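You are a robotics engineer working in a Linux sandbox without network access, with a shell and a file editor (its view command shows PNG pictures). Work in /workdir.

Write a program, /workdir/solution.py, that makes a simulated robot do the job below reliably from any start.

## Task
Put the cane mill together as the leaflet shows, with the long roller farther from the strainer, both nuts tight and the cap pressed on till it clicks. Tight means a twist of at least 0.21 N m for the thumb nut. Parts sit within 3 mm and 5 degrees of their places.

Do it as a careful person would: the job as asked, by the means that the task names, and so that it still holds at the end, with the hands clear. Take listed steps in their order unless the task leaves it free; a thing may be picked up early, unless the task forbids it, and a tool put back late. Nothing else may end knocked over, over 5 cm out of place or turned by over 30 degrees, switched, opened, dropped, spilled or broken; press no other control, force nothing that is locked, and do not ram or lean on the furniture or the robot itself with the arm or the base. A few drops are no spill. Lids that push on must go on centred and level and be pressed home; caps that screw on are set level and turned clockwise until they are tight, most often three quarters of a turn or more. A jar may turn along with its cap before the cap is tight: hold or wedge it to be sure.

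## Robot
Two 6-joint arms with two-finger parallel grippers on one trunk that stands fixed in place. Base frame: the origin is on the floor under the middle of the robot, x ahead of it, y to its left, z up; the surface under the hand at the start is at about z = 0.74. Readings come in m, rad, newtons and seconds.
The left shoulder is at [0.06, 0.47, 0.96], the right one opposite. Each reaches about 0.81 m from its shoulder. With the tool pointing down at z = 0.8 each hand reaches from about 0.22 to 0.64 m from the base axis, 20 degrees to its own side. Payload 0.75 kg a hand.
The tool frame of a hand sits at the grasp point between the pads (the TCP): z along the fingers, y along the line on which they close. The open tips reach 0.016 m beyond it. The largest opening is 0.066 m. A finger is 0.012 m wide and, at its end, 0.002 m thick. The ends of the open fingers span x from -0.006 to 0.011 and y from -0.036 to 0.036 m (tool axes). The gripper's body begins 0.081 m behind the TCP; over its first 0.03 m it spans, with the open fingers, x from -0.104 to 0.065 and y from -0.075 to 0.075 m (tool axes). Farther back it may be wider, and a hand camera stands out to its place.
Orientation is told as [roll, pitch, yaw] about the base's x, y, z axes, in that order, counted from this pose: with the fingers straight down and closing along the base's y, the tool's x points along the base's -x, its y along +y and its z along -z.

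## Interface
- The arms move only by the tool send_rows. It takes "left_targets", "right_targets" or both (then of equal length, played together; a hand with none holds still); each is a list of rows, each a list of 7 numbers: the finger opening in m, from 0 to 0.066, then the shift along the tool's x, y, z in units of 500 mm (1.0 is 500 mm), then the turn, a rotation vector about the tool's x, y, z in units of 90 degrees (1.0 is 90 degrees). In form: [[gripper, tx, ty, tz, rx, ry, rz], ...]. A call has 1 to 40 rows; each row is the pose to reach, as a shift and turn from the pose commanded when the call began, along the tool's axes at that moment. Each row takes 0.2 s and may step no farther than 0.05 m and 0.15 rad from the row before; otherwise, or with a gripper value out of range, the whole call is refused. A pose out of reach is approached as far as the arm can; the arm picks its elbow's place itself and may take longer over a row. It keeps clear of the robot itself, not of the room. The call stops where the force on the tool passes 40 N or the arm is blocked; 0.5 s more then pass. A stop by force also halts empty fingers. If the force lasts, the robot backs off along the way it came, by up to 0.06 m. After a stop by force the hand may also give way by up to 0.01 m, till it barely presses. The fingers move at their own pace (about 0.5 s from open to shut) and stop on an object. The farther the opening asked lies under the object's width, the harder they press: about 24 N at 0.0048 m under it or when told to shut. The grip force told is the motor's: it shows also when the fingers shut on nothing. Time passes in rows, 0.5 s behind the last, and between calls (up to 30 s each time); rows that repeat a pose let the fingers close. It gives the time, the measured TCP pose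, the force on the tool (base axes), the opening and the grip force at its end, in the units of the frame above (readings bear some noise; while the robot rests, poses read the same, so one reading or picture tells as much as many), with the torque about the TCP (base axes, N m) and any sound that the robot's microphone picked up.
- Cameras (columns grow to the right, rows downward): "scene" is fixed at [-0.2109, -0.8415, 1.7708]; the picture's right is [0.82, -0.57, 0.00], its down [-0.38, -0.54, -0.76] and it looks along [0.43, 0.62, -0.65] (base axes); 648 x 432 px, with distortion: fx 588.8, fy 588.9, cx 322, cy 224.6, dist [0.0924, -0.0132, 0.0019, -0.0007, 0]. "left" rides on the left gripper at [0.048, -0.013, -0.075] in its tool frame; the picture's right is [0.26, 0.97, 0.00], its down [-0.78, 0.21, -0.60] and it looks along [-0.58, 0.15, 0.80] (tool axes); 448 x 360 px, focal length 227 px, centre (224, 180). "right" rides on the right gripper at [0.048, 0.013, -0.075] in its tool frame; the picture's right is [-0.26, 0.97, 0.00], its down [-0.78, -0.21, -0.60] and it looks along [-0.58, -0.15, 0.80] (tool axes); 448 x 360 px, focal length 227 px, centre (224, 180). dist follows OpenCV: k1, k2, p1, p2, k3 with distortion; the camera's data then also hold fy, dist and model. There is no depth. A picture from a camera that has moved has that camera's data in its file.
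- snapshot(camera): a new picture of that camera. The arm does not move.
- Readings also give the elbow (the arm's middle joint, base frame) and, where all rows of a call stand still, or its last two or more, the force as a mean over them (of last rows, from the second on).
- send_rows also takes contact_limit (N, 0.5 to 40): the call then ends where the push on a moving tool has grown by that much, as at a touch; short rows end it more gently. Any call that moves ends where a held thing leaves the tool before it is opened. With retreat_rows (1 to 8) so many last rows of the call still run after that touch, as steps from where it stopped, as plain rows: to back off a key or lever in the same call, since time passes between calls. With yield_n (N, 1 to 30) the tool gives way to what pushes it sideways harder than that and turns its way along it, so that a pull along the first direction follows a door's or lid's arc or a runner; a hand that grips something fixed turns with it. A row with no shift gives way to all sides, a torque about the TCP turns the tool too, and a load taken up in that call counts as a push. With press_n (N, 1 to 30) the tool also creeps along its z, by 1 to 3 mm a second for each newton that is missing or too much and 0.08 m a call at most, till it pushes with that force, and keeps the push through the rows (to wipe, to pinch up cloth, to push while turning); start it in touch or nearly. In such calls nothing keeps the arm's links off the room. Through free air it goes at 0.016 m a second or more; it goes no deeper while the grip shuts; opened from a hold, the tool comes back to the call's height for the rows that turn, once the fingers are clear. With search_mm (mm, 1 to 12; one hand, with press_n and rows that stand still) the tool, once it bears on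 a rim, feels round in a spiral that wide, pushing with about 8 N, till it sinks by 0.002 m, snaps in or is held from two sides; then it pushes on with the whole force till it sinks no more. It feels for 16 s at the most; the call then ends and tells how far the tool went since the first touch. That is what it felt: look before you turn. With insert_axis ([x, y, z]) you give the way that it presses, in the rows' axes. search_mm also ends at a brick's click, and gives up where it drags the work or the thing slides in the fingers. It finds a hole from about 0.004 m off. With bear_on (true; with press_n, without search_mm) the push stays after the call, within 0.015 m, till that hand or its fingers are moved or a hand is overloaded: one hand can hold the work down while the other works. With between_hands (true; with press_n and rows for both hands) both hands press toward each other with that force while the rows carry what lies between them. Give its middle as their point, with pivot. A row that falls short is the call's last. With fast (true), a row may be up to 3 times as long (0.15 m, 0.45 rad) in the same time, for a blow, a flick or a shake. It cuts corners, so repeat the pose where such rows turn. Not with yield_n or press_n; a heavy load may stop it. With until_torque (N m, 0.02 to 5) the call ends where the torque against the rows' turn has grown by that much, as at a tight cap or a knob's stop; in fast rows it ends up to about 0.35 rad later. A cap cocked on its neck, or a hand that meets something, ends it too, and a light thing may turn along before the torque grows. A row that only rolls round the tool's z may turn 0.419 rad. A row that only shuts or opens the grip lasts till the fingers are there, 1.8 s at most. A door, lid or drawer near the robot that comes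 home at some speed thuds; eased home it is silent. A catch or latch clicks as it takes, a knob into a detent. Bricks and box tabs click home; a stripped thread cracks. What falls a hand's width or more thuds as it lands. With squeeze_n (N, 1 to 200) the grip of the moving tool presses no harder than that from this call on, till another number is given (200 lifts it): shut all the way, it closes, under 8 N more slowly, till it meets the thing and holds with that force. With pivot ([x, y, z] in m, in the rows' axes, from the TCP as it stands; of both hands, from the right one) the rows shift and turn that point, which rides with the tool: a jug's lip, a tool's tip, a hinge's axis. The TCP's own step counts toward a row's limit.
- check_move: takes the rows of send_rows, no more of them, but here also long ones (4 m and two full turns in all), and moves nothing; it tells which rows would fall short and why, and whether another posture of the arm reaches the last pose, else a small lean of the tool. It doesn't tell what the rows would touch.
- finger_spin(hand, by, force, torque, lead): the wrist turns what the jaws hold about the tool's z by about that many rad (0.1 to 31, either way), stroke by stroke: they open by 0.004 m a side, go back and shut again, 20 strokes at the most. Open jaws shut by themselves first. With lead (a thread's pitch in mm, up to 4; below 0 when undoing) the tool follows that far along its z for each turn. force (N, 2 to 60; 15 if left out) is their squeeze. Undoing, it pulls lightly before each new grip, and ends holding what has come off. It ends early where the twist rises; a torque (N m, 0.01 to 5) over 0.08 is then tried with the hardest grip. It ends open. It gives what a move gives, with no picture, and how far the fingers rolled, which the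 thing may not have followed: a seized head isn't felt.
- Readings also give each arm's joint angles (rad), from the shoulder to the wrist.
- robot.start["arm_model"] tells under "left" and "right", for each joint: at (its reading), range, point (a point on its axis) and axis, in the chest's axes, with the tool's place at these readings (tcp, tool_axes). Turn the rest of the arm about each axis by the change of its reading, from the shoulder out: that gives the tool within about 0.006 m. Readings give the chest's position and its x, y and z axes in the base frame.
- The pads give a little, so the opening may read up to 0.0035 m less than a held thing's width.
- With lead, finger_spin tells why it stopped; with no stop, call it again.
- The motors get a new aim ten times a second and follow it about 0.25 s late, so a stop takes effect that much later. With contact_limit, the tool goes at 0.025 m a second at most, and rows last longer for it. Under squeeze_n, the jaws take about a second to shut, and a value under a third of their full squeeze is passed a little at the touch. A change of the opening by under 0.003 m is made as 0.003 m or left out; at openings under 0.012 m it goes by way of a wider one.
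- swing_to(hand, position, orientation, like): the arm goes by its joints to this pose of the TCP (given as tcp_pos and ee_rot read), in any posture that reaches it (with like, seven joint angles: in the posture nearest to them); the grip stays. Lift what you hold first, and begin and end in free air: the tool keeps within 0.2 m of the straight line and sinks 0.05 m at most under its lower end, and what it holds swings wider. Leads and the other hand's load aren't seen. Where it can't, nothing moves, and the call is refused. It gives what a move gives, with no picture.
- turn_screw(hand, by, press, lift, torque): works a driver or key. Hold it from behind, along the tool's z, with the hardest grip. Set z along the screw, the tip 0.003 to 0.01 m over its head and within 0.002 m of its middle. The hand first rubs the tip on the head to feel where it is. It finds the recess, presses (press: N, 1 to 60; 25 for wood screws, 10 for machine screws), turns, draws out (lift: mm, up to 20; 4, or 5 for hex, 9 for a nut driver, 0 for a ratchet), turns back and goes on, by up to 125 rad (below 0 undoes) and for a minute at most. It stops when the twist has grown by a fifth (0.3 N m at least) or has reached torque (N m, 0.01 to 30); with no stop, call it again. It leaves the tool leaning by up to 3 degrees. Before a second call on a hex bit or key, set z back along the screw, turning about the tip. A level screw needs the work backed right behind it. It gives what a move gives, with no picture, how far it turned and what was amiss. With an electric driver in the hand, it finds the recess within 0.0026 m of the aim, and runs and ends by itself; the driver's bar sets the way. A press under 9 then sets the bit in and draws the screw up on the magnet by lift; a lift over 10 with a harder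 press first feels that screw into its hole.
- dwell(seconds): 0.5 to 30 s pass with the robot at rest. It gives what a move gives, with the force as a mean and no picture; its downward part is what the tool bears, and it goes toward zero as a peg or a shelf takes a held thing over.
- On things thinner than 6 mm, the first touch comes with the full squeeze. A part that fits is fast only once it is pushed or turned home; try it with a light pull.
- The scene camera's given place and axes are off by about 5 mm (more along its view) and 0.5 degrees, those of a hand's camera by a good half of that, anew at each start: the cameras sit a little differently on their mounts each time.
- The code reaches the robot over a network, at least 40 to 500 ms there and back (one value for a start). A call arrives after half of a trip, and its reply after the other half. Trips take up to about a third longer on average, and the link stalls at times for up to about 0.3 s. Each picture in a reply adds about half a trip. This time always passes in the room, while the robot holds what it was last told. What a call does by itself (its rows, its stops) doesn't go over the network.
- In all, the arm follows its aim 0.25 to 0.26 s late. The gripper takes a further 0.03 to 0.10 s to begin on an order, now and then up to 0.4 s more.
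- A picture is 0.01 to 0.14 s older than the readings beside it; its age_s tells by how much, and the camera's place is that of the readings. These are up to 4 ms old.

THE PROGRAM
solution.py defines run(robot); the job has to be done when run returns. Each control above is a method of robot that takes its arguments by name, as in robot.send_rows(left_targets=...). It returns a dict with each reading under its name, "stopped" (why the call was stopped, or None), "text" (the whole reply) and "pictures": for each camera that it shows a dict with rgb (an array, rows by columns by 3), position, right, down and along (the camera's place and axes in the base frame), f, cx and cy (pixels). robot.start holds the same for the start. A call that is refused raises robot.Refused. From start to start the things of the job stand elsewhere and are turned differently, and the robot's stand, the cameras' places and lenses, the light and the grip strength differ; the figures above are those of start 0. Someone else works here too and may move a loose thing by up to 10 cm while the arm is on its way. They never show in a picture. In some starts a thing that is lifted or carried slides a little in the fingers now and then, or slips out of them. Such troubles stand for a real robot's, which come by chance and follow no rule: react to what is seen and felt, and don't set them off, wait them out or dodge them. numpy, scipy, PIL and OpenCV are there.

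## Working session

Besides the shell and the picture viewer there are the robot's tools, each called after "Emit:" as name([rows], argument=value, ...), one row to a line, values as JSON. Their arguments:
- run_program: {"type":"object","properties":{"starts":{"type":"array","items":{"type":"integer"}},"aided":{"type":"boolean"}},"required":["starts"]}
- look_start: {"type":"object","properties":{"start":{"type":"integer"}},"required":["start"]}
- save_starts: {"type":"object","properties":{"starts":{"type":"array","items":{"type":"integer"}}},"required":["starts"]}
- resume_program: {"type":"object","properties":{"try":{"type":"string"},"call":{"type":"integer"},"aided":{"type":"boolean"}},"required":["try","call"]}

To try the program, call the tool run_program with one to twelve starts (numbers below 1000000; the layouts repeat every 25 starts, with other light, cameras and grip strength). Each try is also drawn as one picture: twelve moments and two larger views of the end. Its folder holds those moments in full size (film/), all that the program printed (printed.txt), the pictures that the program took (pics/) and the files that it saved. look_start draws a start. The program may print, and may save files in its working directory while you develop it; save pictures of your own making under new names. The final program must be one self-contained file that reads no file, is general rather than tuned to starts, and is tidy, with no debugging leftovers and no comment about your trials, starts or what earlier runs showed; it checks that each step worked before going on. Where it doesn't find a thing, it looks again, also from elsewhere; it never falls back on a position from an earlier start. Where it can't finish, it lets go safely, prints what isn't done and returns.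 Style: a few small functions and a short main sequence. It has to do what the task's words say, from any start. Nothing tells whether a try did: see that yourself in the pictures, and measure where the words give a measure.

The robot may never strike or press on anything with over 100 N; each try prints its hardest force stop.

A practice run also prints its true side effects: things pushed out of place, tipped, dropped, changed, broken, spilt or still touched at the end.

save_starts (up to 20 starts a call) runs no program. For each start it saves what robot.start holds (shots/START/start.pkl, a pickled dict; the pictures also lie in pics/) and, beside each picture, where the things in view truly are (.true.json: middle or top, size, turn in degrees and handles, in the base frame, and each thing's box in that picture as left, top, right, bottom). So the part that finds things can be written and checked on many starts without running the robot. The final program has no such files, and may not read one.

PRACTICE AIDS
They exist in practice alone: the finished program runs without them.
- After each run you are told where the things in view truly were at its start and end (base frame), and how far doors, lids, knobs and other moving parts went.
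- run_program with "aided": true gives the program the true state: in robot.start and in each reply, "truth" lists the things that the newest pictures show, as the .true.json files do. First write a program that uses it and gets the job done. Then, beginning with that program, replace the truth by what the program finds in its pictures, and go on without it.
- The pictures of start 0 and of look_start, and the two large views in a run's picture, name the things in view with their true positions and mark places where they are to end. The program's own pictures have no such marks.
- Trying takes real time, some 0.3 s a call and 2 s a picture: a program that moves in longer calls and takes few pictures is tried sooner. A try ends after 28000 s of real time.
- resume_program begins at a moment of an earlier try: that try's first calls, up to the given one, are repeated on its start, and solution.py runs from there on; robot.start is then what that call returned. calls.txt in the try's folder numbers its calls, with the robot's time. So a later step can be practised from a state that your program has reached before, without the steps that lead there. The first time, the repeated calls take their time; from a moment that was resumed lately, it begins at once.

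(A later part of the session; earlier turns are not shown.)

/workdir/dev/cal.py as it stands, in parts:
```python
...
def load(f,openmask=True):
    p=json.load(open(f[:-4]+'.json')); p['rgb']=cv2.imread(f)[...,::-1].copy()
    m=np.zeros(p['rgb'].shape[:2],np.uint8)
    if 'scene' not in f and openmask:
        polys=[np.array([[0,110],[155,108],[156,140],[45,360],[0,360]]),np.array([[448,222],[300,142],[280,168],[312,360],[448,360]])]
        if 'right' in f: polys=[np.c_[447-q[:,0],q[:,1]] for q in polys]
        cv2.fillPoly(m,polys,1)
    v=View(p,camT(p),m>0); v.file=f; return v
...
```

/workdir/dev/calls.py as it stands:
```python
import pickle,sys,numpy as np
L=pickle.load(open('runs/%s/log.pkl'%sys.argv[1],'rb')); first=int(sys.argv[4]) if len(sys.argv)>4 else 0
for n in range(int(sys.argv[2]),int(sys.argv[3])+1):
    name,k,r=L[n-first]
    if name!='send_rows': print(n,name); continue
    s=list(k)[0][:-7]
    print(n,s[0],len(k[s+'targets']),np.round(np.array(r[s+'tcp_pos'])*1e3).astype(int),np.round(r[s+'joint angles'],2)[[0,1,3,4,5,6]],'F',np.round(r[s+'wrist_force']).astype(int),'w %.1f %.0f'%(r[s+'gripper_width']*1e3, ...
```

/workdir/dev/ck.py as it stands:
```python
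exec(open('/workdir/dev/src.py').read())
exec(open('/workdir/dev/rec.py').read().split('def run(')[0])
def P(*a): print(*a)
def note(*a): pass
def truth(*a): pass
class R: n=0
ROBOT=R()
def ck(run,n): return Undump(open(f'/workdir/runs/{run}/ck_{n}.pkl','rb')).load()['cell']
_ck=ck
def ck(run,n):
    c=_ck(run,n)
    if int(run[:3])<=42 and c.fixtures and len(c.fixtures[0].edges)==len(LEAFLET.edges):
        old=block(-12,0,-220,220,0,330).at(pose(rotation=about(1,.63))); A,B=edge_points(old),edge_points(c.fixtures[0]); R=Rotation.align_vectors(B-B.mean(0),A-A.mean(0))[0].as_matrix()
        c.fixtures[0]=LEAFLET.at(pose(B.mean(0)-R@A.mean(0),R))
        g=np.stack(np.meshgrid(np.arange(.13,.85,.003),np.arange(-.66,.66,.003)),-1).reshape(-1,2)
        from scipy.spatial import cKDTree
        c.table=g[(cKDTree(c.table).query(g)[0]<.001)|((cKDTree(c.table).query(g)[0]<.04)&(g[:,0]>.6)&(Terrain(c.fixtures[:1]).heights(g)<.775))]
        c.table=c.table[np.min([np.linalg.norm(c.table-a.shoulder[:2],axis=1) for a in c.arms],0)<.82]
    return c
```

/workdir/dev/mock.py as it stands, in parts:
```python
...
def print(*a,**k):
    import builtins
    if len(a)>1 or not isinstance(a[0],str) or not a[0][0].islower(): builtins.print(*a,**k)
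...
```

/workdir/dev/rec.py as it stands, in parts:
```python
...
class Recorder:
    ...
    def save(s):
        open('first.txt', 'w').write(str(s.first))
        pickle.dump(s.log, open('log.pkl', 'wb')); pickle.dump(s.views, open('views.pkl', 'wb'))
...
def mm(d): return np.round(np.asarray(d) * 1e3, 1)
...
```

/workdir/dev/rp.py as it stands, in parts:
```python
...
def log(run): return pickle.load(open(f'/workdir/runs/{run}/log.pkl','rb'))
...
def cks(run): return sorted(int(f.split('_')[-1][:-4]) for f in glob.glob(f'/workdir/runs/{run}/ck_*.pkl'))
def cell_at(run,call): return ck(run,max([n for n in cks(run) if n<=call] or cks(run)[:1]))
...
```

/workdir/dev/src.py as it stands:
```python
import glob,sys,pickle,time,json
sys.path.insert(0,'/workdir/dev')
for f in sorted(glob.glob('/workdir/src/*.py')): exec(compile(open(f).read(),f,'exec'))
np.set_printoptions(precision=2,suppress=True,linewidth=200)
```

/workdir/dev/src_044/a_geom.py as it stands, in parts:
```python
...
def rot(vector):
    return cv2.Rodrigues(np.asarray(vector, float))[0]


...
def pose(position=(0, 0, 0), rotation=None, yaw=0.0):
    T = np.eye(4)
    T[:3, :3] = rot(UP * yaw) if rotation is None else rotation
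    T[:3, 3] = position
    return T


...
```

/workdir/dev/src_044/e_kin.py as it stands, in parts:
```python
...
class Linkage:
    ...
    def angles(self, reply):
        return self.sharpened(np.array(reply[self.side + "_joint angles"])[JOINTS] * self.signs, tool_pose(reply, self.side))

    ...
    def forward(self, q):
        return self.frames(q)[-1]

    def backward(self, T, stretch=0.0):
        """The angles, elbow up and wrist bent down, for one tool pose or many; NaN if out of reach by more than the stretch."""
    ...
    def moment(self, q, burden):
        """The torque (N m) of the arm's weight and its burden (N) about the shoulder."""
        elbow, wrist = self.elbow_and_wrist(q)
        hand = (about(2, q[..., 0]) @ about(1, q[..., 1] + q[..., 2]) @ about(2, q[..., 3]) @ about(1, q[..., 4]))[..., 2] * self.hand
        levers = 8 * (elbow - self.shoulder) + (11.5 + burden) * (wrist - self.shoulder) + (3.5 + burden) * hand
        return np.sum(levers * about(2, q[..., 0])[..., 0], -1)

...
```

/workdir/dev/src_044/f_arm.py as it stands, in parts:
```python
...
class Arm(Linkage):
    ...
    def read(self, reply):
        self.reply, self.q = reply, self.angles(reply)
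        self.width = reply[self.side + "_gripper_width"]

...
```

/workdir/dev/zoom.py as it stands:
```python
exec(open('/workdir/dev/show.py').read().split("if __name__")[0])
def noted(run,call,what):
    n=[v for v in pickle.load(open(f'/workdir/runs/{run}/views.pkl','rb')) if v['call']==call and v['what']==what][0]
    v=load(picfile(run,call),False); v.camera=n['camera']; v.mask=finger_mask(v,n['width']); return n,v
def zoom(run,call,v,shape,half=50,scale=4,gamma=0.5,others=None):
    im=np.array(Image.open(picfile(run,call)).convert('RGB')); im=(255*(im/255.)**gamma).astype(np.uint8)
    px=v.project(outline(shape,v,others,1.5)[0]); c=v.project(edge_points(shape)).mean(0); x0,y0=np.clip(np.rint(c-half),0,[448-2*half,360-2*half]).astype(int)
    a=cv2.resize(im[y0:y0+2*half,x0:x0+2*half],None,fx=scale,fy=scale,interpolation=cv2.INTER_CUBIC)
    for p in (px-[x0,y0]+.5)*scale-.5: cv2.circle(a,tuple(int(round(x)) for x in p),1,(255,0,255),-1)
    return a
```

View /workdir/v/a.png

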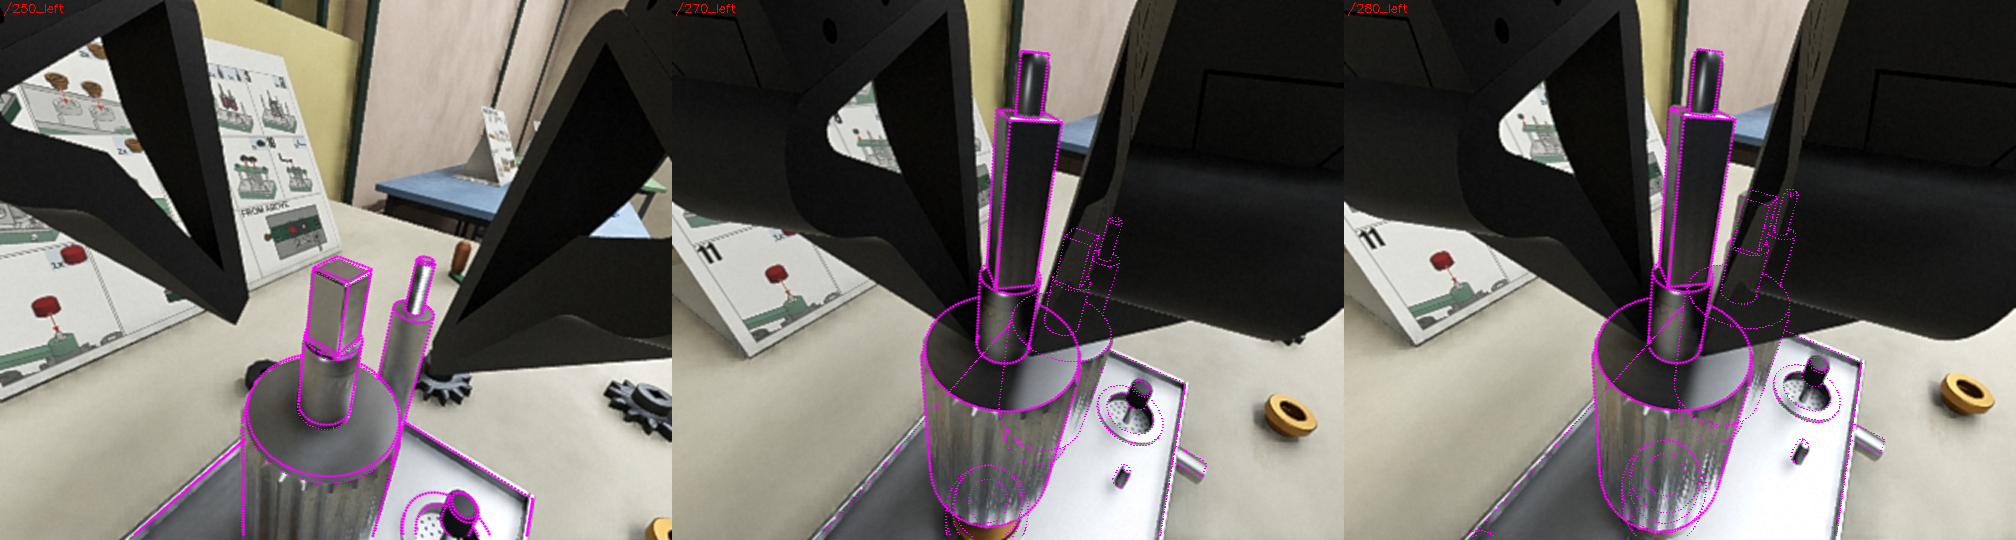

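```bash
cd /workdir && python dev/calls.py 044_start128 211 220; echo; grep -B8 -A4 "STOPPED.*blocked" runs/044_start134/dbg.txt runs/044_start136/dbg.txt | grep -v "#ck" | sed 's/runs.044_start//; s/.dbg.txt//; s/  */ /g' | cut -c1-120; python - <<'E'
import pickle
L=pickle.load(open('/workdir/runs/044_start128/log.pkl','rb'))
for n in (216,218): print(len(L[n][1]['left_targets']), L[n][2]['text'][:900])
E
```

```text
211 l 8 [675 213 844] [ 0.48  0.83  1.23 -0.85  0.41  1.18] F [0 0 2] w 28.1 0 
212 l 4 [675 213 844] [ 0.48  0.83  1.23 -0.85  0.4   1.18] F [0 1 4] w 15.6 25 
213 l 6 [694 205 888] [ 0.48  0.83  1.08 -0.68  0.51  0.98] F [-8  4 -6] w 15.6 26 
214 snapshot
215 l 22 [ 495  -10 1074] [ 1.03  0.91  0.3  -0.71  1.42  1.02] F [-2  7 -7] w 15.6 25 
216 l 16 [498 -18 955] [ 1.04  0.97  0.55 -0.73  1.29  1.15] F [-7 10 -7] w 15.6 25 row 12 (left hand): the arm was blocked; the comm
217 l 14 [375 -96 972] [ 1.28  1.06  0.35 -0.79  1.45  1.31] F [-1 -1 -5] w 15.6 25 
218 l 16 [367 -84 855] [ 1.29  1.08  0.67 -0.82  1.29  1.5 ] F [-4 13 -5] w 15.6 25 row 12 (left hand): the arm was blocked; the comm
219 l 40 [  85 -260  908] [ 1.64  1.15  0.37 -0.49  0.92  0.66] F [ 0 -8 -1] w 0.0 20 row 35 (left hand): the held thing left the tool;
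220 l 3 [  86 -259  906] [ 1.64  1.15  0.37 -0.49  0.92  0.66] F [-1 -8  0] w 9.9 0 

134-246 see [ -0.4 1.4 2.2 6.5 -1.4 -309.2] f 0.65
134-248 see [-0. 0.3 -0.3 -0.4 4.2 49.2] f 0.72
134-250 grasp err [-0.8 -0.4 -1.7 -5. -0.6 7.4]
134-250 TRUTH [0.629, 0.144, 0.818] 67.0 0 [0.74, 0.895]
134-251 lift moment 12.8
134-253 slid 0.6
134-253 goal merit 0.13
134-253 travel risk 1.3 20 3
134:255 STOPPED stopped in row 5 (left hand): the arm was blocked; the commanded pose is now the measured one ['stopped 
134-255 SETBACK stopped in row 5 (left hand): the arm was blocked; the commanded pose is now the measured one
134-255 goal merit 1.11
134-255 travel risk 2.0 13 8
134-260 put down [256.3 -99.4 740. ] [ 0.2 -0.1 -1. 0.1 -0.3 4.5]
--
136-215 see [-0. 0.3 -0.3 1.2 3.3 19.2] f 0.73
136-217 grasp err [-0.3 0.9 -0.7 2. 1.4 -4.1]
136-217 TRUTH [0.664, -0.038, 0.804] -11.0 0 [0.74, 0.868]
136-218 lift moment 13.9
136-220 hand [-0.4 0.5 -0.3 21.8 -5.2 15.9] f 0.69 w 15.7
136-220 slid 0.9
136-220 goal merit 0.47
136-220 travel risk 0.9 30 3
136:222 STOPPED stopped in row 7 (right hand): the arm was blocked; the commanded pose is now the measured one ['stopped
136-222 SETBACK stopped in row 7 (right hand): the arm was blocked; the commanded pose is now the measured one
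136-222 goal merit 0.09
136-222 travel risk 1.7 9 1
136-225 wide 0.46 -> 0.75
16 time_s: 588.0
left_tcp_pos: [0.4983, -0.0185, 0.9546]
left_ee_rot: [0.054, -0.796, 0.003]
left_wrist_force: [-6.9, 10.4, -6.9]
left_wrist_torque: [-0.09, -0.11, -0.11]
left_gripper_width: 0.0156
left_gripper_force: 25.0
left_joint angles: [1.037, 0.972, 0.0, 0.552, -0.733, 1.286, 1.154]
left_elbow: [0.2029, 0.2279, 1.0799]
right_tcp_pos: [0.2989, -0.451, 1.0813]
right_ee_rot: [-0.021, -0.194, 0.005]
right_wrist_force: [-0.5, 0.6, 0.1]
right_wrist_torque: [0.01, -0.03, -0.01]
right_gripper_width: 0.066
right_gripper_force: 0.1
right_joint angles: [0.115, -0.518, 0.0, 1.998, -0.044, 1.473, 0.112]
right_elbow: [-0.036, -0.4811, 1.25]
left joints allow a turn about the tool's z of: [4.189, -1.92]
chest position: [0.0001, 0.0, 0.9599]
chest axes: [[1.0, 0.0, -0.0001], [0.0, 1.0, 0.0], [0.0001, 0.0, 1.0]]
stops so far: 1
stopped in row 12 (left hand): the arm was blocked; the commanded pose is
16 time_s: 595.3
left_tcp_pos: [0.3674, -0.0842, 0.8554]
left_ee_rot: [0.064, -0.803, -0.018]
left_wrist_force: [-4.2, 13.2, -4.7]
left_wrist_torque: [-0.12, 0.0, -0.12]
left_gripper_width: 0.0156
left_gripper_force: 25.2
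left_joint angles: [1.288, 1.08, 0.0, 0.674, -0.822, 1.292, 1.496]
left_elbow: [0.1421, 0.1891, 1.0489]
right_tcp_pos: [0.2989, -0.451, 1.0813]
right_ee_rot: [-0.023, -0.194, 0.005]
right_wrist_force: [-0.3, 0.0, -0.5]
right_wrist_torque: [-0.02, 0.01, 0.0]
right_gripper_width: 0.066
right_gripper_force: 0.0
right_joint angles: [0.115, -0.518, 0.0, 1.998, -0.044, 1.473, 0.112]
right_elbow: [-0.036, -0.4811, 1.25]
left joints allow a turn about the tool's z of: [4.538, -1.571]
chest position: [-0.0, 0.0, 0.9599]
chest axes: [[1.0, 0.0, 0.0], [0.0, 1.0, 0.0], [0.0, 0.0, 1.0]]
stops so far: 2
stopped in row 12 (left hand): the arm was blocked; the commanded pose is now the me
```

```bash
cd /workdir && grep -v "#ck" runs/044_start143/dbg.txt | awk '$1>=170' | sed 's/  */ /g' | cut -c1-130 | head -40; grep -A22 "===== short roller" runs/044_start146/dbg.txt | grep -v "#ck" | sed 's/  */ /g' | cut -c1-130 | head -40; cat src/e_kin.py | sed -n 1,128p
```

```text
173 lean 13 [1.09, -0.8, 23.31] 
174 leant [-0.1 -1.7 -0.2] [-0.4 0.8 -5.9]
177 placed [ -0.2 0.3 0.1 -9.1 -1.7 -11.4] f 0.67 0.78
177 TRUTH [0.469, -0.128, 0.797] 95.0 0 [0.787, 0.806]
177 ===== strainer right seat score 0.72 w 12.0 from [613.1 -24.4 739.9] tilts [54, 54] t 481.3
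177 travel risk 3.6 57 8
181 see [-0.6 0.3 0.1 3. 2.7 -6.5] f 0.63
183 see [ 0.8 0.8 -0.6 1.7 3.1 1.7] f 0.62
186 grasp err [ -2.1 -0.7 -3. -7.7 11.1 -15.9]
186 TRUTH [0.614, -0.025, 0.76] -110.0 0 [0.74, 0.78]
187 lift moment 9.3
189 wide 0.42 -> 0.73
189 hand [-2.1 2.2 -0.5 -7.8 39. 7.2] f 0.73 w 11.6
189 slid 3.6
189 goal merit 1.20
189 travel risk 13.9 22 8
192 mill [-0.3 1.3 0.1] f 0.66 ERR [-5.6 -3.3 55.6 -2.4 1.1 -3.6]
195 mill [-0.4 1.3 0.7] f 0.67 ERR [ -0.4 0.5 19.2 6.4 -0.4 -39.8]
197 centre [[-1.1, 0.6, 14.6], [-0.5, 0.2, 14.5]] [ 1.3 1.5 -42.3]
197 TRUTH [0.423, -0.172, 0.806] -104.0 0 [0.786, 0.826]
198 sink 9.0 [[2.0, 0.8, 8.9]] [ 3.5 -9.7 -52.5]
200 sink 3.5 [[1.6, 0.6, 2.0]] [ 2.3 -5.1 -53.9]
203 placed [ 0.6 -0.6 0.2 4.2 4.9 8.7] f 0.62 0.64
203 TRUTH [0.425, -0.172, 0.792] -105.0 0 [0.772, 0.812]
203 relay 943 first 0.84 onward 1.35 sequel 1.31 1.15 [502.8 158.7]
203 ===== short roller left RELAY score 0.63 w 47.5 from [592.6 96.8 757. ] tilts [41, 30] t 349.1
206 travel risk 0.5 27 1
209 see [ -6.3 4.1 -2.6 67. 535.5 -113.9] f 0.47
209 relay 943 first 0.86 onward 1.36 sequel 1.32 0.68 [502.8 158.7]
209 ===== short roller left RELAY score 0.51 w 47.5 from [586.3 100.9 754.3] tilts [33, 30] t 562.5
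209 travel risk 0.8 6 3
212 see [ 3.2 -93.1 7.9 1816.9 167.3 2527.7] f 0.68
212 relay 1104 first 1.03 onward 1.20 sequel 1.17 0.72 [580.5 40. ]
212 ===== short roller left RELAY score 0.54 w 15.6 from [589.5 7.8 762.2] tilts [31, 60] t 587.6
212 travel risk 1.8 5 3
215 see [ -5.3 96.7 -3.2 1378.2 128.6 2793.8] f 0.58
215 relay 943 first 0.86 onward 1.41 sequel 1.39 1.16 [502.8 158.7]
215 ===== short roller left RELAY score 0.64 w 47.5 from [584.2 104.5 759. ] tilts [34, 30] t 622.4
215 travel risk 0.7 4 1
218 see [ 5.1 -96.4 3.3 -1048. -113.6 -2940. ] f 0.76
198 ===== short roller left seat score 1.37 w 47.5 from [395.4 251.4 739. ] tilts [47, 47] t 331.9
200 travel risk 0.6 34 3
203 see [ -0.1 -2.6 1.5 -6. -1.3 114.9] f 0.73
205 see [ -0.3 0.2 -0.6 0.2 1.2 -20.6] f 0.73
206 grasp err [ 1.5 -0.9 0.2 -15.4 1.1 8.5]
206 TRUTH [0.399, 0.251, 0.804] 104.0 0 [0.74, 0.867]
207 lift moment 8.3
209 hand [ 0. -1.2 1.1 6.2 2.7 12.9] f 0.71 w 47.3
209 slid 1.9
209 goal merit 0.91
209 travel risk 1.5 30 8
212 mill [-0.4 0. 1.5] f 0.69 ERR [-4.6 2.7 32.7 -3.3 3.7 -3.5]
214 mill [-0.7 0.1 1.6] f 0.75 ERR [ -1.6 -0.7 26. -9.2 -0.1 -55.8]
218 centre [[1.5, 0.2, 21.6], [-0.0, 1.7, 17.0], [-0.7, 0.9, 16.1], [-0.4, -0.4, 18.4]] [ -9. -22.7 -23.9]
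218 TRUTH [0.518, -0.078, 0.874] 36.0 1 [0.809, 0.938]
220 sink 13.5 [[0.2, -1.8, 15.6], [-0.5, 0.8, 8.1]] [ -9.7 1.2 -63.7]
222 sink 3.5 [[0.1, 0.5, 3.4]] [ -8.9 1.5 -55.8]
225 placed [ -0.1 -0.1 0.2 -22.6 9. -678.3] f 0.71 0.28
225 TRUTH [0.506, -0.072, 0.86] 33.0 14 [0.79, 0.93]
225 SETBACK the short roller is not in its seat
238 recheck mill [-0.2 0.4 0.2 2.9 0.7 2.1] f 0.56 2226
238 found short roller False f 0.19 [510.7 -75.2 797.4] 2
# ---------------------------------------------------------------- an arm's geometry

JOINTS = [0, 1, 3, 4, 5, 6]
JOINT_AXES = np.array([UP, [0, 1, 0], [0, 1, 0], UP, [0, 1, 0], UP])
END_MARGINS = np.array([0.1, 0, 0.1, 0.1, 0.1, 0.1])
SHOULDER_TORQUE = 9.9


def camera_pose(picture):
    axes = np.array([picture["right"], picture["down"], picture["along"]]).T
    return pose(picture["position"], Rotation.from_matrix(axes).as_matrix())


def tool_pose(reply, side):
    return pose(reply[side + "_tcp_pos"], Rotation.from_euler("xyz", reply[side + "_ee_rot"]).as_matrix() @ FINGERS_DOWN)


class Linkage:
    """An arm's links, with the errors of its joint readings and of its camera's mount.

    Angles are counted from the arm standing straight up, the same way round for both arms.
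    """

    def __init__(self, start, side):
        model = start["arm_model"][side]
        self.side = side
        axes, points = unit(np.array(model["axis"])[JOINTS]), np.array(model["point"])[JOINTS]
        T, upright, directions = np.eye(4), [], []
        for axis, point, angle in zip(axes, points, np.array(model["at"])[JOINTS]):
            upright.append(apply(T, point))
            directions.append(T[:3, :3] @ axis)
            T = T @ pose(point, rot(-angle * axis)) @ pose(-point)
        self.signs = np.sign(np.sum(directions * JOINT_AXES, 1))
        self.limits = np.sort(np.array(model["range"])[JOINTS] * self.signs[:, None], 1)
        self.shoulder = upright[1] + start["chest position"]
        self.upper = (upright[2] - upright[1]) * [1, 0, 1]
        self.fore = upright[4][2] - upright[2][2]
        self.hand = apply(T, model["tcp"])[2] - upright[4][2]
        self.given_mount = inverse(tool_pose(start, side)) @ camera_pose(start["pictures"][side])
        self.mount = self.given_mount
        self.errors = np.zeros(10)

    def angles(self, reply):
        return self.sharpened(np.array(reply[self.side + "_joint angles"])[JOINTS] * self.signs, tool_pose(reply, self.side))

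    def sharpened(self, q, told):
        """The joint readings as a told tool pose implies them; it bears less noise than they do."""
        implied = self.backward(told)
        return implied if np.abs(implied - q).max() < 0.05 else q

    def frames(self, q):
        T, out = np.eye(4), []
        for link, axis, angle in zip((self.shoulder, 0 * UP, self.upper, self.fore * UP, 0 * UP, 0 * UP), JOINT_AXES, q):
            T = T @ pose(link, rot(axis * angle))
            out.append(T)
        return out + [T @ pose(self.hand * UP)]

    def forward(self, q):
        return self.frames(q)[-1]

    def backward(self, T, stretch=0.0):
        """The angles, elbow up and wrist bent down, for one tool pose or many; NaN if out of reach by more than the stretch."""
        x, y, z = np.moveaxis(T[..., :3, 3] - self.hand * T[..., :3, 2] - self.shoulder, -1, 0)
        span, upper = np.sqrt(x * x + y * y + z * z), np.linalg.norm(self.upper)
        cosine = (span ** 2 - upper ** 2 - self.fore ** 2) / (2 * upper * self.fore)
        bend = np.arccos(np.where(span < upper + self.fore + stretch, np.clip(cosine, -1, 1), np.nan))
        offset = np.arctan2(self.upper[0], self.upper[2])
        waist = np.arctan2(y, x)
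        lift = np.arccos(z / span) - np.arctan2(self.fore * np.sin(bend), upper + self.fore * np.cos(bend))
        R = np.swapaxes(about(2, waist) @ about(1, lift + bend), -1, -2) @ T[..., :3, :3]
        return np.stack([waist, lift - offset, bend + offset, np.arctan2(R[..., 1, 2], R[..., 0, 2]),
                         np.arccos(np.clip(R[..., 2, 2], -1, 1)), np.arctan2(R[..., 2, 1], -R[..., 2, 0])], -1)

    def ease(self, q):
        """How far a posture is from the joints' ends and from a straight elbow or wrist: 1 is far, 0 is there."""
        ends = (np.minimum(q - self.errors[:6] - self.limits[:, 0], self.limits[:, 1] + self.errors[:6] - q) - END_MARGINS).min(-1)
        return np.nan_to_num(np.minimum.reduce([ends / 0.15, (q[..., 2] - 0.36) / 0.5, (q[..., 4] - 0.12) / 0.35]), nan=-1)

    def elbow_and_wrist(self, q):
        lift = about(2, q[..., 0]) @ about(1, q[..., 1])
        elbow = self.shoulder + lift @ self.upper
        return elbow, elbow + (lift @ about(1, q[..., 2]))[..., 2] * self.fore

    def clearance(self, terrain, tools, balls):
        """The least gap (m) between the terrain and the forearm or the balls that ride with the tool, for each tool pose."""
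        elbow, wrist = self.elbow_and_wrist(np.nan_to_num(self.backward(tools)))
        forearm = wrist[:, None] + (elbow - wrist)[:, None] * np.linspace(0.08, 0.5, 6)[:, None]
        return np.minimum(terrain.clearance(tools, balls), terrain.gaps(forearm).min(1) - 0.032)

    def moment(self, q, burden):
        """The torque (N m) of the arm's weight and its burden (N) about the shoulder."""
        elbow, wrist = self.elbow_and_wrist(q)
        hand = (about(2, q[..., 0]) @ about(1, q[..., 1] + q[..., 2]) @ about(2, q[..., 3]) @ about(1, q[..., 4]))[..., 2] * self.hand
        levers = 8 * (elbow - self.shoulder) + (11.5 + burden) * (wrist - self.shoulder) + (3.5 + burden) * hand
        return np.sum(levers * about(2, q[..., 0])[..., 0], -1)

    def jacobian(self, q, point=(0, 0, 0)):
        """The shift of a point that rides with the tool, and the tool's turn, for a turn of each joint."""
        frames = np.array(self.frames(q))
        axes = np.einsum("nij,nj->ni", frames[:6, :3, :3], JOINT_AXES)
        return np.c_[np.cross(axes, apply(frames[-1], point) - frames[:6, :3, 3]), axes].T

    def loads(self, q):
        """The lever (m) of the hand's weight about each joint."""
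        return -self.jacobian(q, (0, 0, -0.1))[2]

    def misreading(self, q, errors=None):
        errors = self.errors if errors is None else errors
        return errors[:6] + np.r_[0, errors[6:], 0] * self.loads(q)

    def true_pose(self, q, errors=None):
        return self.forward(q + self.misreading(q, errors))

    def readings_for(self, T):
        """What the joints read when the tool is truly at T."""
        q = self.backward(T, 0.01)
        if np.isnan(q).any():
            raise Setback("a pose is out of reach")
        return q - self.misreading(q - self.errors[:6])

    def outward(self, T):
        return unit((T[:3, 3] - self.shoulder) * [1, 1, 0])

    def levelled(self, q, up):
        """These readings with the wrist turned so that a direction of the tool points up, where the wrist allows."""
        wrist = self.true_pose(q) @ pose(-self.hand * UP)
        level = self.backward(moved(wrist, turn=shortest_turn(wrist[:3, :3] @ up, UP)) @ pose(self.hand * UP)) - self.misreading(q)
        return level if level[4] > 0.1 and np.abs(level - q).max() < 1.3 and np.abs(level).max() < 3.05 else q
```

```bash
cd /workdir && python dev/show.py 044_start143 209,212,215,218,221,224 >/dev/null; cp v/a.png v/b.png; python dev/calls.py 044_start146 212 226; python dev/show.py 044_start146 214,221,225 2>&1 | tail -3;  grep "=====\|placed\|TRUTH" runs/044_start146/dbg.txt | head -20 | cut -c1-120
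```

```text
212 snapshot
213 l 6 [514 -71 888] [ 0.95  0.94  0.85 -0.46  0.64  0.71] F [-3  2 -4] w 47.3 25 
214 snapshot
215 l 5 [517 -70 883] [ 0.95  0.95  0.85 -0.49  0.63  0.73] F [-1  0 -3] w 47.3 25 
216 l 4 [516 -69 879] [ 0.95  0.95  0.85 -0.48  0.63  0.72] F [-1  1 -5] w 47.3 26 
217 l 4 [515 -70 878] [ 0.95  0.95  0.85 -0.49  0.63  0.74] F [-1  3 -4] w 47.3 25 
218 l 4 [514 -71 880] [ 0.96  0.96  0.85 -0.54  0.64  0.8 ] F [-3  6 -4] w 47.3 25 
219 l 6 [516 -72 878] [ 0.95  0.96  0.85 -0.48  0.62  0.73] F [ 0  0 -4] w 47.3 24 
220 l 35 [516 -70 870] [ 0.94  0.96  0.86 -0.47  0.6   0.71] F [ 1 -2 -5] w 47.3 25 
221 snapshot
222 l 7 [516 -70 866] [ 0.94  0.97  0.86 -0.49  0.59  0.74] F [-3  4 -4] w 47.3 25 
223 l 3 [517 -70 866] [ 0.94  0.97  0.86 -0.49  0.59  0.74] F [-2  3  0] w 57.3 0 
224 l 6 [519 -72 924] [ 0.94  0.9   0.81 -0.43  0.67  0.66] F [-1  1 -3] w 57.3 0 
225 snapshot
226 l 29 [ 300  444 1079] [ 0.09 -0.53  2.02  0.02  1.44  0.08] F [ 4 -2  2] w 57.3 0 
044_start146 221 hand short roller f 0.71
044_start146 225 mill base f 0.71
044_start146 225 placed short roller f 0.28
94 ===== bush right seat score 1.55 w 31.5 from [ 317.5 -119.1  740.4] tilts [20, 20] t 189.8
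103   TRUTH [0.322, -0.119, 0.75] 73.0 0 [0.74, 0.759]
113   TRUTH [0.52, -0.022, 0.812] -81.0 1 [0.802, 0.822]
120  placed [-1.1  0.3  8.9  2.3 -4.6 14.3] f 0.78 0.71
120   TRUTH [0.519, -0.022, 0.805] -80.0 1 [0.795, 0.815]
129  placed [-0.5  0.   0.6  1.7  1.1 -5.4] f 0.76 0.79
129   TRUTH [0.52, -0.023, 0.797] -80.0 0 [0.787, 0.806]
129 ===== bush right seat score 1.49 w 31.5 from [ 324.6 -450.5  741.9] tilts [20, 20] t 413.5
136   TRUTH [0.33, -0.452, 0.75] -26.0 0 [0.74, 0.759]
147   TRUTH [0.519, -0.077, 0.81] 75.0 1 [0.801, 0.82]
154  placed [ 0.   0.7  8.6  4.4  6.1 -2.5] f 0.78 0.66
154   TRUTH [0.521, -0.077, 0.805] 76.0 1 [0.795, 0.815]
163  placed [ -1.    0.3   3.5 -69.  -86.9 -18.4] f 0.79 0.70
163   TRUTH [0.519, -0.077, 0.799] 76.0 9 [0.786, 0.812]
172  placed [-0.7 -0.1  0.9  6.  11.  14. ] f 0.81 0.74
172   TRUTH [0.52, -0.078, 0.797] 76.0 1 [0.787, 0.807]
172 ===== strainer right seat score 1.56 w 12.0 from [359.7 -12.9 741.2] tilts [20, 20] t 519.4
180   TRUTH [0.364, -0.013, 0.76] 124.0 0 [0.74, 0.78]
192   TRUTH [0.473, -0.123, 0.806] 110.0 2 [0.785, 0.827]
198  placed [ 0.1  1.6  0.9 -7.5  2.5 11.1] f 0.70 0.61Traceback (most recent call last):
  File "/workdir/dev/show.py", line 29, in <module>
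    show([(sys.argv[1],int(c),sys.argv[3] if len(sys.argv)>3 else '') for c in sys.argv[2].split(',')],crop=crop,scale=3 if crop else 1.5)
    ~~~~^^^^^^^^^^^^^^^^^^^^^^^^^^^^^^^^^^^^^^^^^^^^^^^^^^^^^^^^^^^^^^^^^^^^^^^^^^^^^^^^^^^^^^^^^^^^^^^^^^^^^^^^^^^^^^^^^^^^^^^^^^^^^^^^^^
  File "/workdir/dev/show.py", line 18, in show
    v=load(picfile(run,call),False)
           ~~~~~~~^^^^^^^^^^
  File "/workdir/dev/show.py", line 13, in picfile
    def picfile(run,call): return picmap(run)[call]
                                  ~~~~~~~~~~~^^^^^^
KeyError: 221
```

View /workdir/v/b.png

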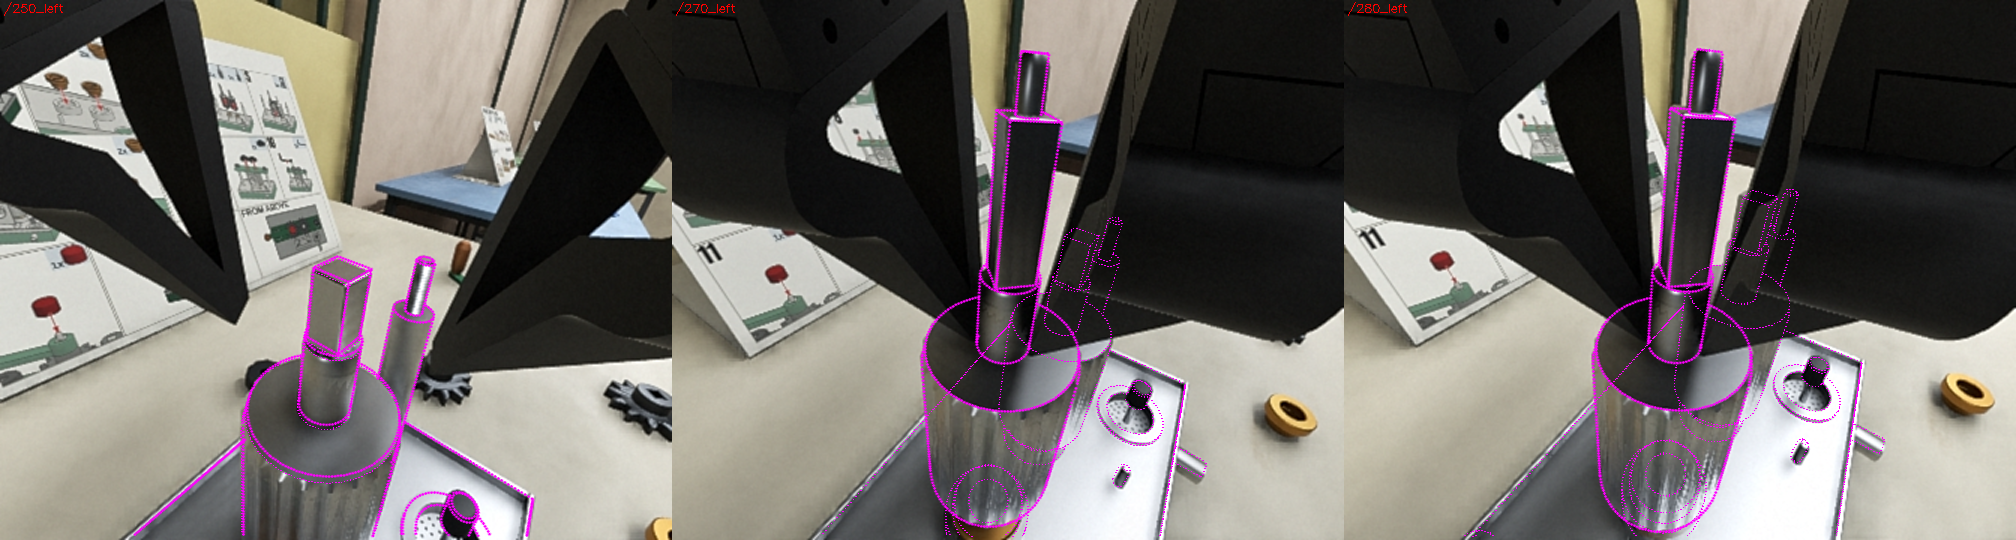

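```bash
cd /workdir && grep " see " runs/044_start143/dbg.txt | awk '$1>205' | sed 's/  */ /g' | cut -c1-90 | head -9; python dev/show.py 044_start143 209,212,215 >/dev/null; cp v/a.png v/b.png; python dev/show.py 044_start146 214,221,225 >/dev/null; python - <<'E'
from PIL import Image
a,b=Image.open('/workdir/v/b.png'),Image.open('/workdir/v/a.png'); c=Image.new('RGB',(a.width,a.height*2)); c.paste(a,(0,0)); c.paste(b,(0,a.height)); c.save('/workdir/v/a.png')
E
```

```text
209 see [ -6.3 4.1 -2.6 67. 535.5 -113.9] f 0.47
212 see [ 3.2 -93.1 7.9 1816.9 167.3 2527.7] f 0.68
215 see [ -5.3 96.7 -3.2 1378.2 128.6 2793.8] f 0.58
218 see [ 5.1 -96.4 3.3 -1048. -113.6 -2940. ] f 0.76
222 see [ -5.9 97.7 1.3 1857.7 111.8 2526. ] f 0.70
226 see [ 6.2 -98. -1.6 -2439.3 -142. -1966.6] f 0.73
230 see [ -6. 98.1 1.9 1841.7 110.4 2538.8] f 0.73
234 see [ 5.9 -98.1 -2.1 -1100.2 -70.1 -2938.3] f 0.73
237 see [ -5.2 97.3 -2.6 1728.8 139.4 2587.9] f 0.58
```

View /workdir/v/a.png

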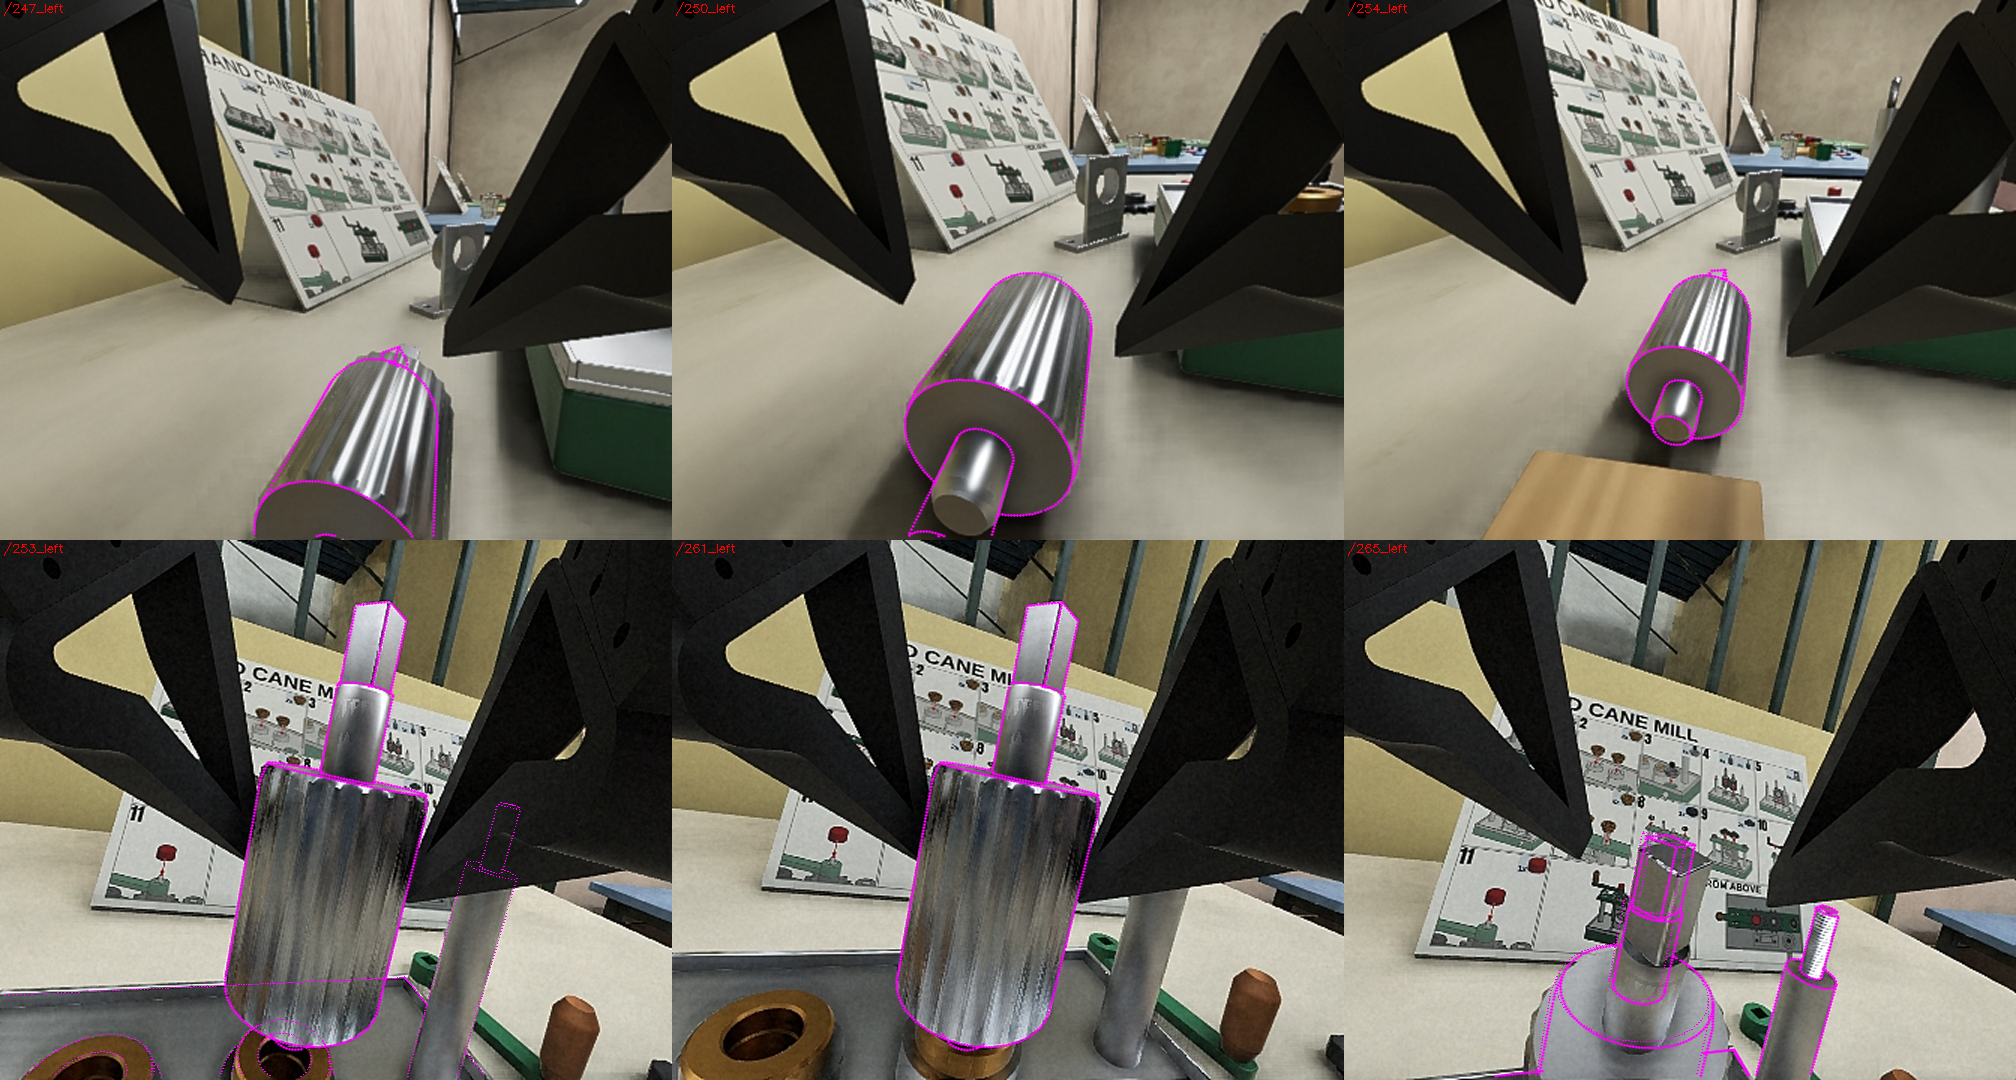

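```bash
cd /workdir && cat > dev/t18.py <<'E'
# commanded vs measured joints: RUN side a b [rows]
exec(open('/workdir/dev/rp.py').read())
run,side,a,b=sys.argv[1],sys.argv[2],int(sys.argv[3]),int(sys.argv[4])
L=log(run); cell=cell_at(run,a); arm=cell.arms[side=='right']; n0=max(n for n in cks(run) if n<=a); cmd=arm.forward(arm.aim)
np.set_printoptions(precision=3,suppress=True,linewidth=200)
for n in range(n0+1,b+1):
    name,kw,r=L[n]
    if name!='send_rows' or side+'_targets' not in kw: continue
    rows=np.array(kw[side+'_targets']); Ts=[cmd@pose(x[1:4]*.5,rot(x[4:]*np.pi/2)) for x in rows]; q=arm.angles(r); cmd=Ts[-1]
    if n>=a:
        print(n,len(rows),'aim',arm.backward(cmd,.01),'got',q,'dz %.0f'%(1e3*(arm.forward(q)[2,3]-cmd[2,3])),'M %.1f'%arm.moment(q,6),'t',r['time_s'],(r['stopped'] or '')[:50])
        if r['stopped'] and len(sys.argv)>5:
            for i,T in enumerate(Ts): print('    ',i+1,arm.backward(T,.01),mm(T[:3,3]))
    if r['stopped']: cmd=arm.forward(q)
E
python dev/t18.py 044_start128 left 212 218 rows; python dev/t18.py 044_start134 left 251 256 rows;  python dev/t18.py 044_start136 right 218 222 rows
```

```text
212 4 aim [-0.487  0.825  1.238  0.871  0.405 -1.201] got [-0.485  0.832  1.23   0.855  0.405 -1.186] dz -2 M 12.6 t 576.9 
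213 6 aim [-0.484  0.817  1.053  0.679  0.512 -0.971] got [-0.486  0.834  1.074  0.679  0.514 -0.982] dz -22 M 13.0 t 578.9 
215 22 aim [-1.037  0.92   0.228  0.729  1.441 -1.003] got [-1.034  0.912  0.296  0.708  1.42  -1.016] dz -19 M 12.7 t 584.8 
216 16 aim [-1.039  0.912  0.579  0.779  1.2   -1.232] got [-1.036  0.969  0.557  0.734  1.283 -1.156] dz -40 M 13.0 t 588.0 stopped in row 12 (left hand): the arm was blocked
     1 [-1.037  0.911  0.264  0.729  1.425 -1.01 ] [ 495.8   -8.7 1087.7]
     2 [-1.037  0.899  0.289  0.731  1.416 -1.02 ] [ 495.6   -8.6 1087.1]
     3 [-1.038  0.889  0.312  0.734  1.408 -1.029] [ 495.4   -8.4 1086.4]
     4 [-1.038  0.879  0.334  0.736  1.4   -1.038] [ 495.1   -8.2 1085.7]
     5 [-1.039  0.87   0.355  0.738  1.393 -1.047] [ 494.8   -8.  1084.9]
     6 [-1.039  0.86   0.375  0.74   1.385 -1.055] [ 494.5   -7.7 1084.2]
     7 [-1.039  0.851  0.396  0.741  1.378 -1.064] [ 494.2   -7.4 1083.4]
     8 [-1.039  0.849  0.441  0.746  1.346 -1.092] [ 495.7  -10.5 1071.8]
     9 [-1.039  0.847  0.485  0.751  1.316 -1.12 ] [ 497.   -13.3 1060. ]
     10 [-1.039  0.845  0.528  0.757  1.285 -1.149] [ 498.1  -15.5 1048.1]
     11 [-1.039  0.844  0.57   0.764  1.256 -1.177] [ 498.8  -17.5 1036. ]
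     12 [-1.039  0.878  0.574  0.771  1.228 -1.204] [ 502.1  -23.5 1015.3]
     13 [-1.039  0.912  0.579  0.779  1.2   -1.232] [504.9 -28.7 994.3]
     14 [-1.039  0.912  0.579  0.779  1.2   -1.232] [504.9 -28.7 994.3]
     15 [-1.039  0.912  0.579  0.779  1.2   -1.232] [504.9 -28.7 994.3]
     16 [-1.039  0.912  0.579  0.779  1.2   -1.232] [504.9 -28.7 994.3]
217 14 aim [-1.283  1.017  0.431  0.795  1.419 -1.347] got [-1.281  1.049  0.362  0.789  1.449 -1.318] dz 2 M 13.0 t 592.1 
218 16 aim [-1.291  0.971  0.909  0.885  1.133 -1.672] got [-1.288  1.081  0.674  0.823  1.292 -1.497] dz 1 M 12.9 t 595.3 stopped in row 12 (left hand): the arm was blocked
     1 [-1.283  1.019  0.443  0.795  1.42  -1.345] [373.8 -93.9 964.5]
     2 [-1.284  1.013  0.462  0.798  1.409 -1.356] [373.8 -94.  962.8]
     3 [-1.284  1.006  0.483  0.802  1.399 -1.367] [373.6 -93.9 961. ]
     4 [-1.285  0.999  0.504  0.805  1.387 -1.379] [373.5 -93.8 959.3]
     5 [-1.285  0.991  0.527  0.809  1.376 -1.391] [373.2 -93.6 957.4]
     6 [-1.286  0.983  0.55   0.812  1.364 -1.403] [372.9 -93.3 955.6]
     7 [-1.286  0.974  0.573  0.816  1.352 -1.416] [372.6 -92.9 953.6]
     8 [-1.287  0.966  0.597  0.819  1.34  -1.428] [372.1 -92.5 951.7]
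     9 [-1.287  0.966  0.635  0.825  1.313 -1.457] [371.7 -92.6 939.5]
     10 [-1.288  0.967  0.674  0.831  1.287 -1.486] [371.  -92.3 927.1]
     11 [-1.289  0.969  0.751  0.845  1.235 -1.546] [369.2 -90.2 902.6]
     12 [-1.29   0.97   0.83   0.863  1.184 -1.608] [366.9 -86.2 878.3]
     13 [-1.291  0.971  0.909  0.885  1.133 -1.672] [364.  -80.3 854.3]
     14 [-1.291  0.971  0.909  0.885  1.133 -1.672] [364.  -80.3 854.3]
     15 [-1.291  0.971  0.909  0.885  1.133 -1.672] [364.  -80.3 854.3]
     16 [-1.291  0.971  0.909  0.885  1.133 -1.672] [364.  -80.3 854.3]
251 4 aim [-0.437  0.866  1.095 -0.531  0.669  1.026] got [-0.443  0.877  1.095 -0.533  0.67   1.022] dz -7 M 12.7 t 691.5 
252 6 aim [-0.442  0.857  0.913 -0.431  0.784  0.882] got [-0.443  0.89   0.93  -0.426  0.79   0.882] dz -30 M 13.0 t 693.5 
254 26 aim [-0.557  0.839  0.404 -0.667  1.868  1.456] got [-0.555  0.957  0.4   -0.651  1.87   1.455] dz -65 M 12.0 t 700.6 
255 11 aim [-0.559  0.751  0.675 -0.632  1.679  1.627] got [-0.556  0.928  0.503 -0.633  1.808  1.513] dz -48 M 12.0 t 702.4 stopped in row 5 (left hand): the arm was blocked;
     1 [-0.557  0.839  0.419 -0.662  1.862  1.46 ] [ 456.3   84.4 1047.2]
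     2 [-0.558  0.81   0.45  -0.657  1.841  1.479] [ 455.8   84.2 1053.9]
     3 [-0.559  0.781  0.482 -0.653  1.818  1.498] [ 455.1   84.3 1060.6]
     4 [-0.559  0.751  0.515 -0.648  1.795  1.518] [ 454.2   84.5 1067.1]
     5 [-0.559  0.751  0.555 -0.643  1.766  1.545] [ 456.6   83.1 1055.6]
     6 [-0.559  0.751  0.595 -0.638  1.737  1.573] [ 458.6   82.  1043.9]
     7 [-0.559  0.751  0.635 -0.635  1.708  1.6  ] [ 460.2   81.  1032.2]
     8 [-0.559  0.751  0.675 -0.632  1.679  1.627] [ 461.4   80.4 1020.3]
     9 [-0.559  0.751  0.675 -0.632  1.679  1.627] [ 461.4   80.4 1020.3]
     10 [-0.559  0.751  0.675 -0.632  1.679  1.627] [ 461.4   80.4 1020.3]
     11 [-0.559  0.751  0.675 -0.632  1.679  1.627] [ 461.4   80.4 1020.3]
256 28 aim [-1.034  0.948  0.407 -0.635  1.666  1.328] got [-1.038  0.975  0.386 -0.613  1.679  1.319] dz -12 M 12.4 t 709.7 
218 4 aim [ 0.56   1.062  0.809  0.592  0.397 -0.739] got [ 0.558  1.069  0.806  0.571  0.4   -0.72 ] dz -5 M 13.9 t 605.2 
219 6 aim [ 0.555  1.058  0.62   0.443  0.533 -0.563] got [ 0.557  1.074  0.645  0.424  0.529 -0.553] dz -24 M 14.1 t 607.1 
221 40 aim [ 0.029  1.145  0.344  0.89   2.03  -1.888] got [ 0.028  1.173  0.393  0.868  2.011 -1.905] dz -29 M 12.1 t 616.8 
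222 10 aim [ 0.029  1.086  0.594  0.817  1.841 -2.078] got [ 0.027  1.187  0.551  0.822  1.901 -2.005] dz -38 M 12.0 t 618.7 stopped in row 7 (right hand): the arm was blocked
     1 [ 0.029  1.122  0.389  0.879  2.004 -1.914] [ 574.8 -315.6  933.8]
     2 [ 0.029  1.101  0.43   0.868  1.978 -1.938] [ 575.8 -315.1  932.9]
     3 [ 0.029  1.081  0.47   0.859  1.952 -1.962] [ 576.6 -314.7  931.8]
     4 [ 0.029  1.062  0.509  0.849  1.927 -1.986] [ 577.2 -314.5  930.7]
     5 [ 0.029  1.042  0.547  0.84   1.902 -2.009] [ 577.5 -314.4  929.5]
     6 [ 0.029  1.061  0.578  0.827  1.87  -2.047] [ 578.7 -314.5  909.4]
     7 [ 0.029  1.086  0.594  0.817  1.841 -2.078] [ 579.9 -314.7  889.3]
     8 [ 0.029  1.086  0.594  0.817  1.841 -2.078] [ 579.9 -314.7  889.3]
     9 [ 0.029  1.086  0.594  0.817  1.841 -2.078] [ 579.9 -314.7  889.3]
     10 [ 0.029  1.086  0.594  0.817  1.841 -2.078] [ 579.9 -314.7  889.3]
```

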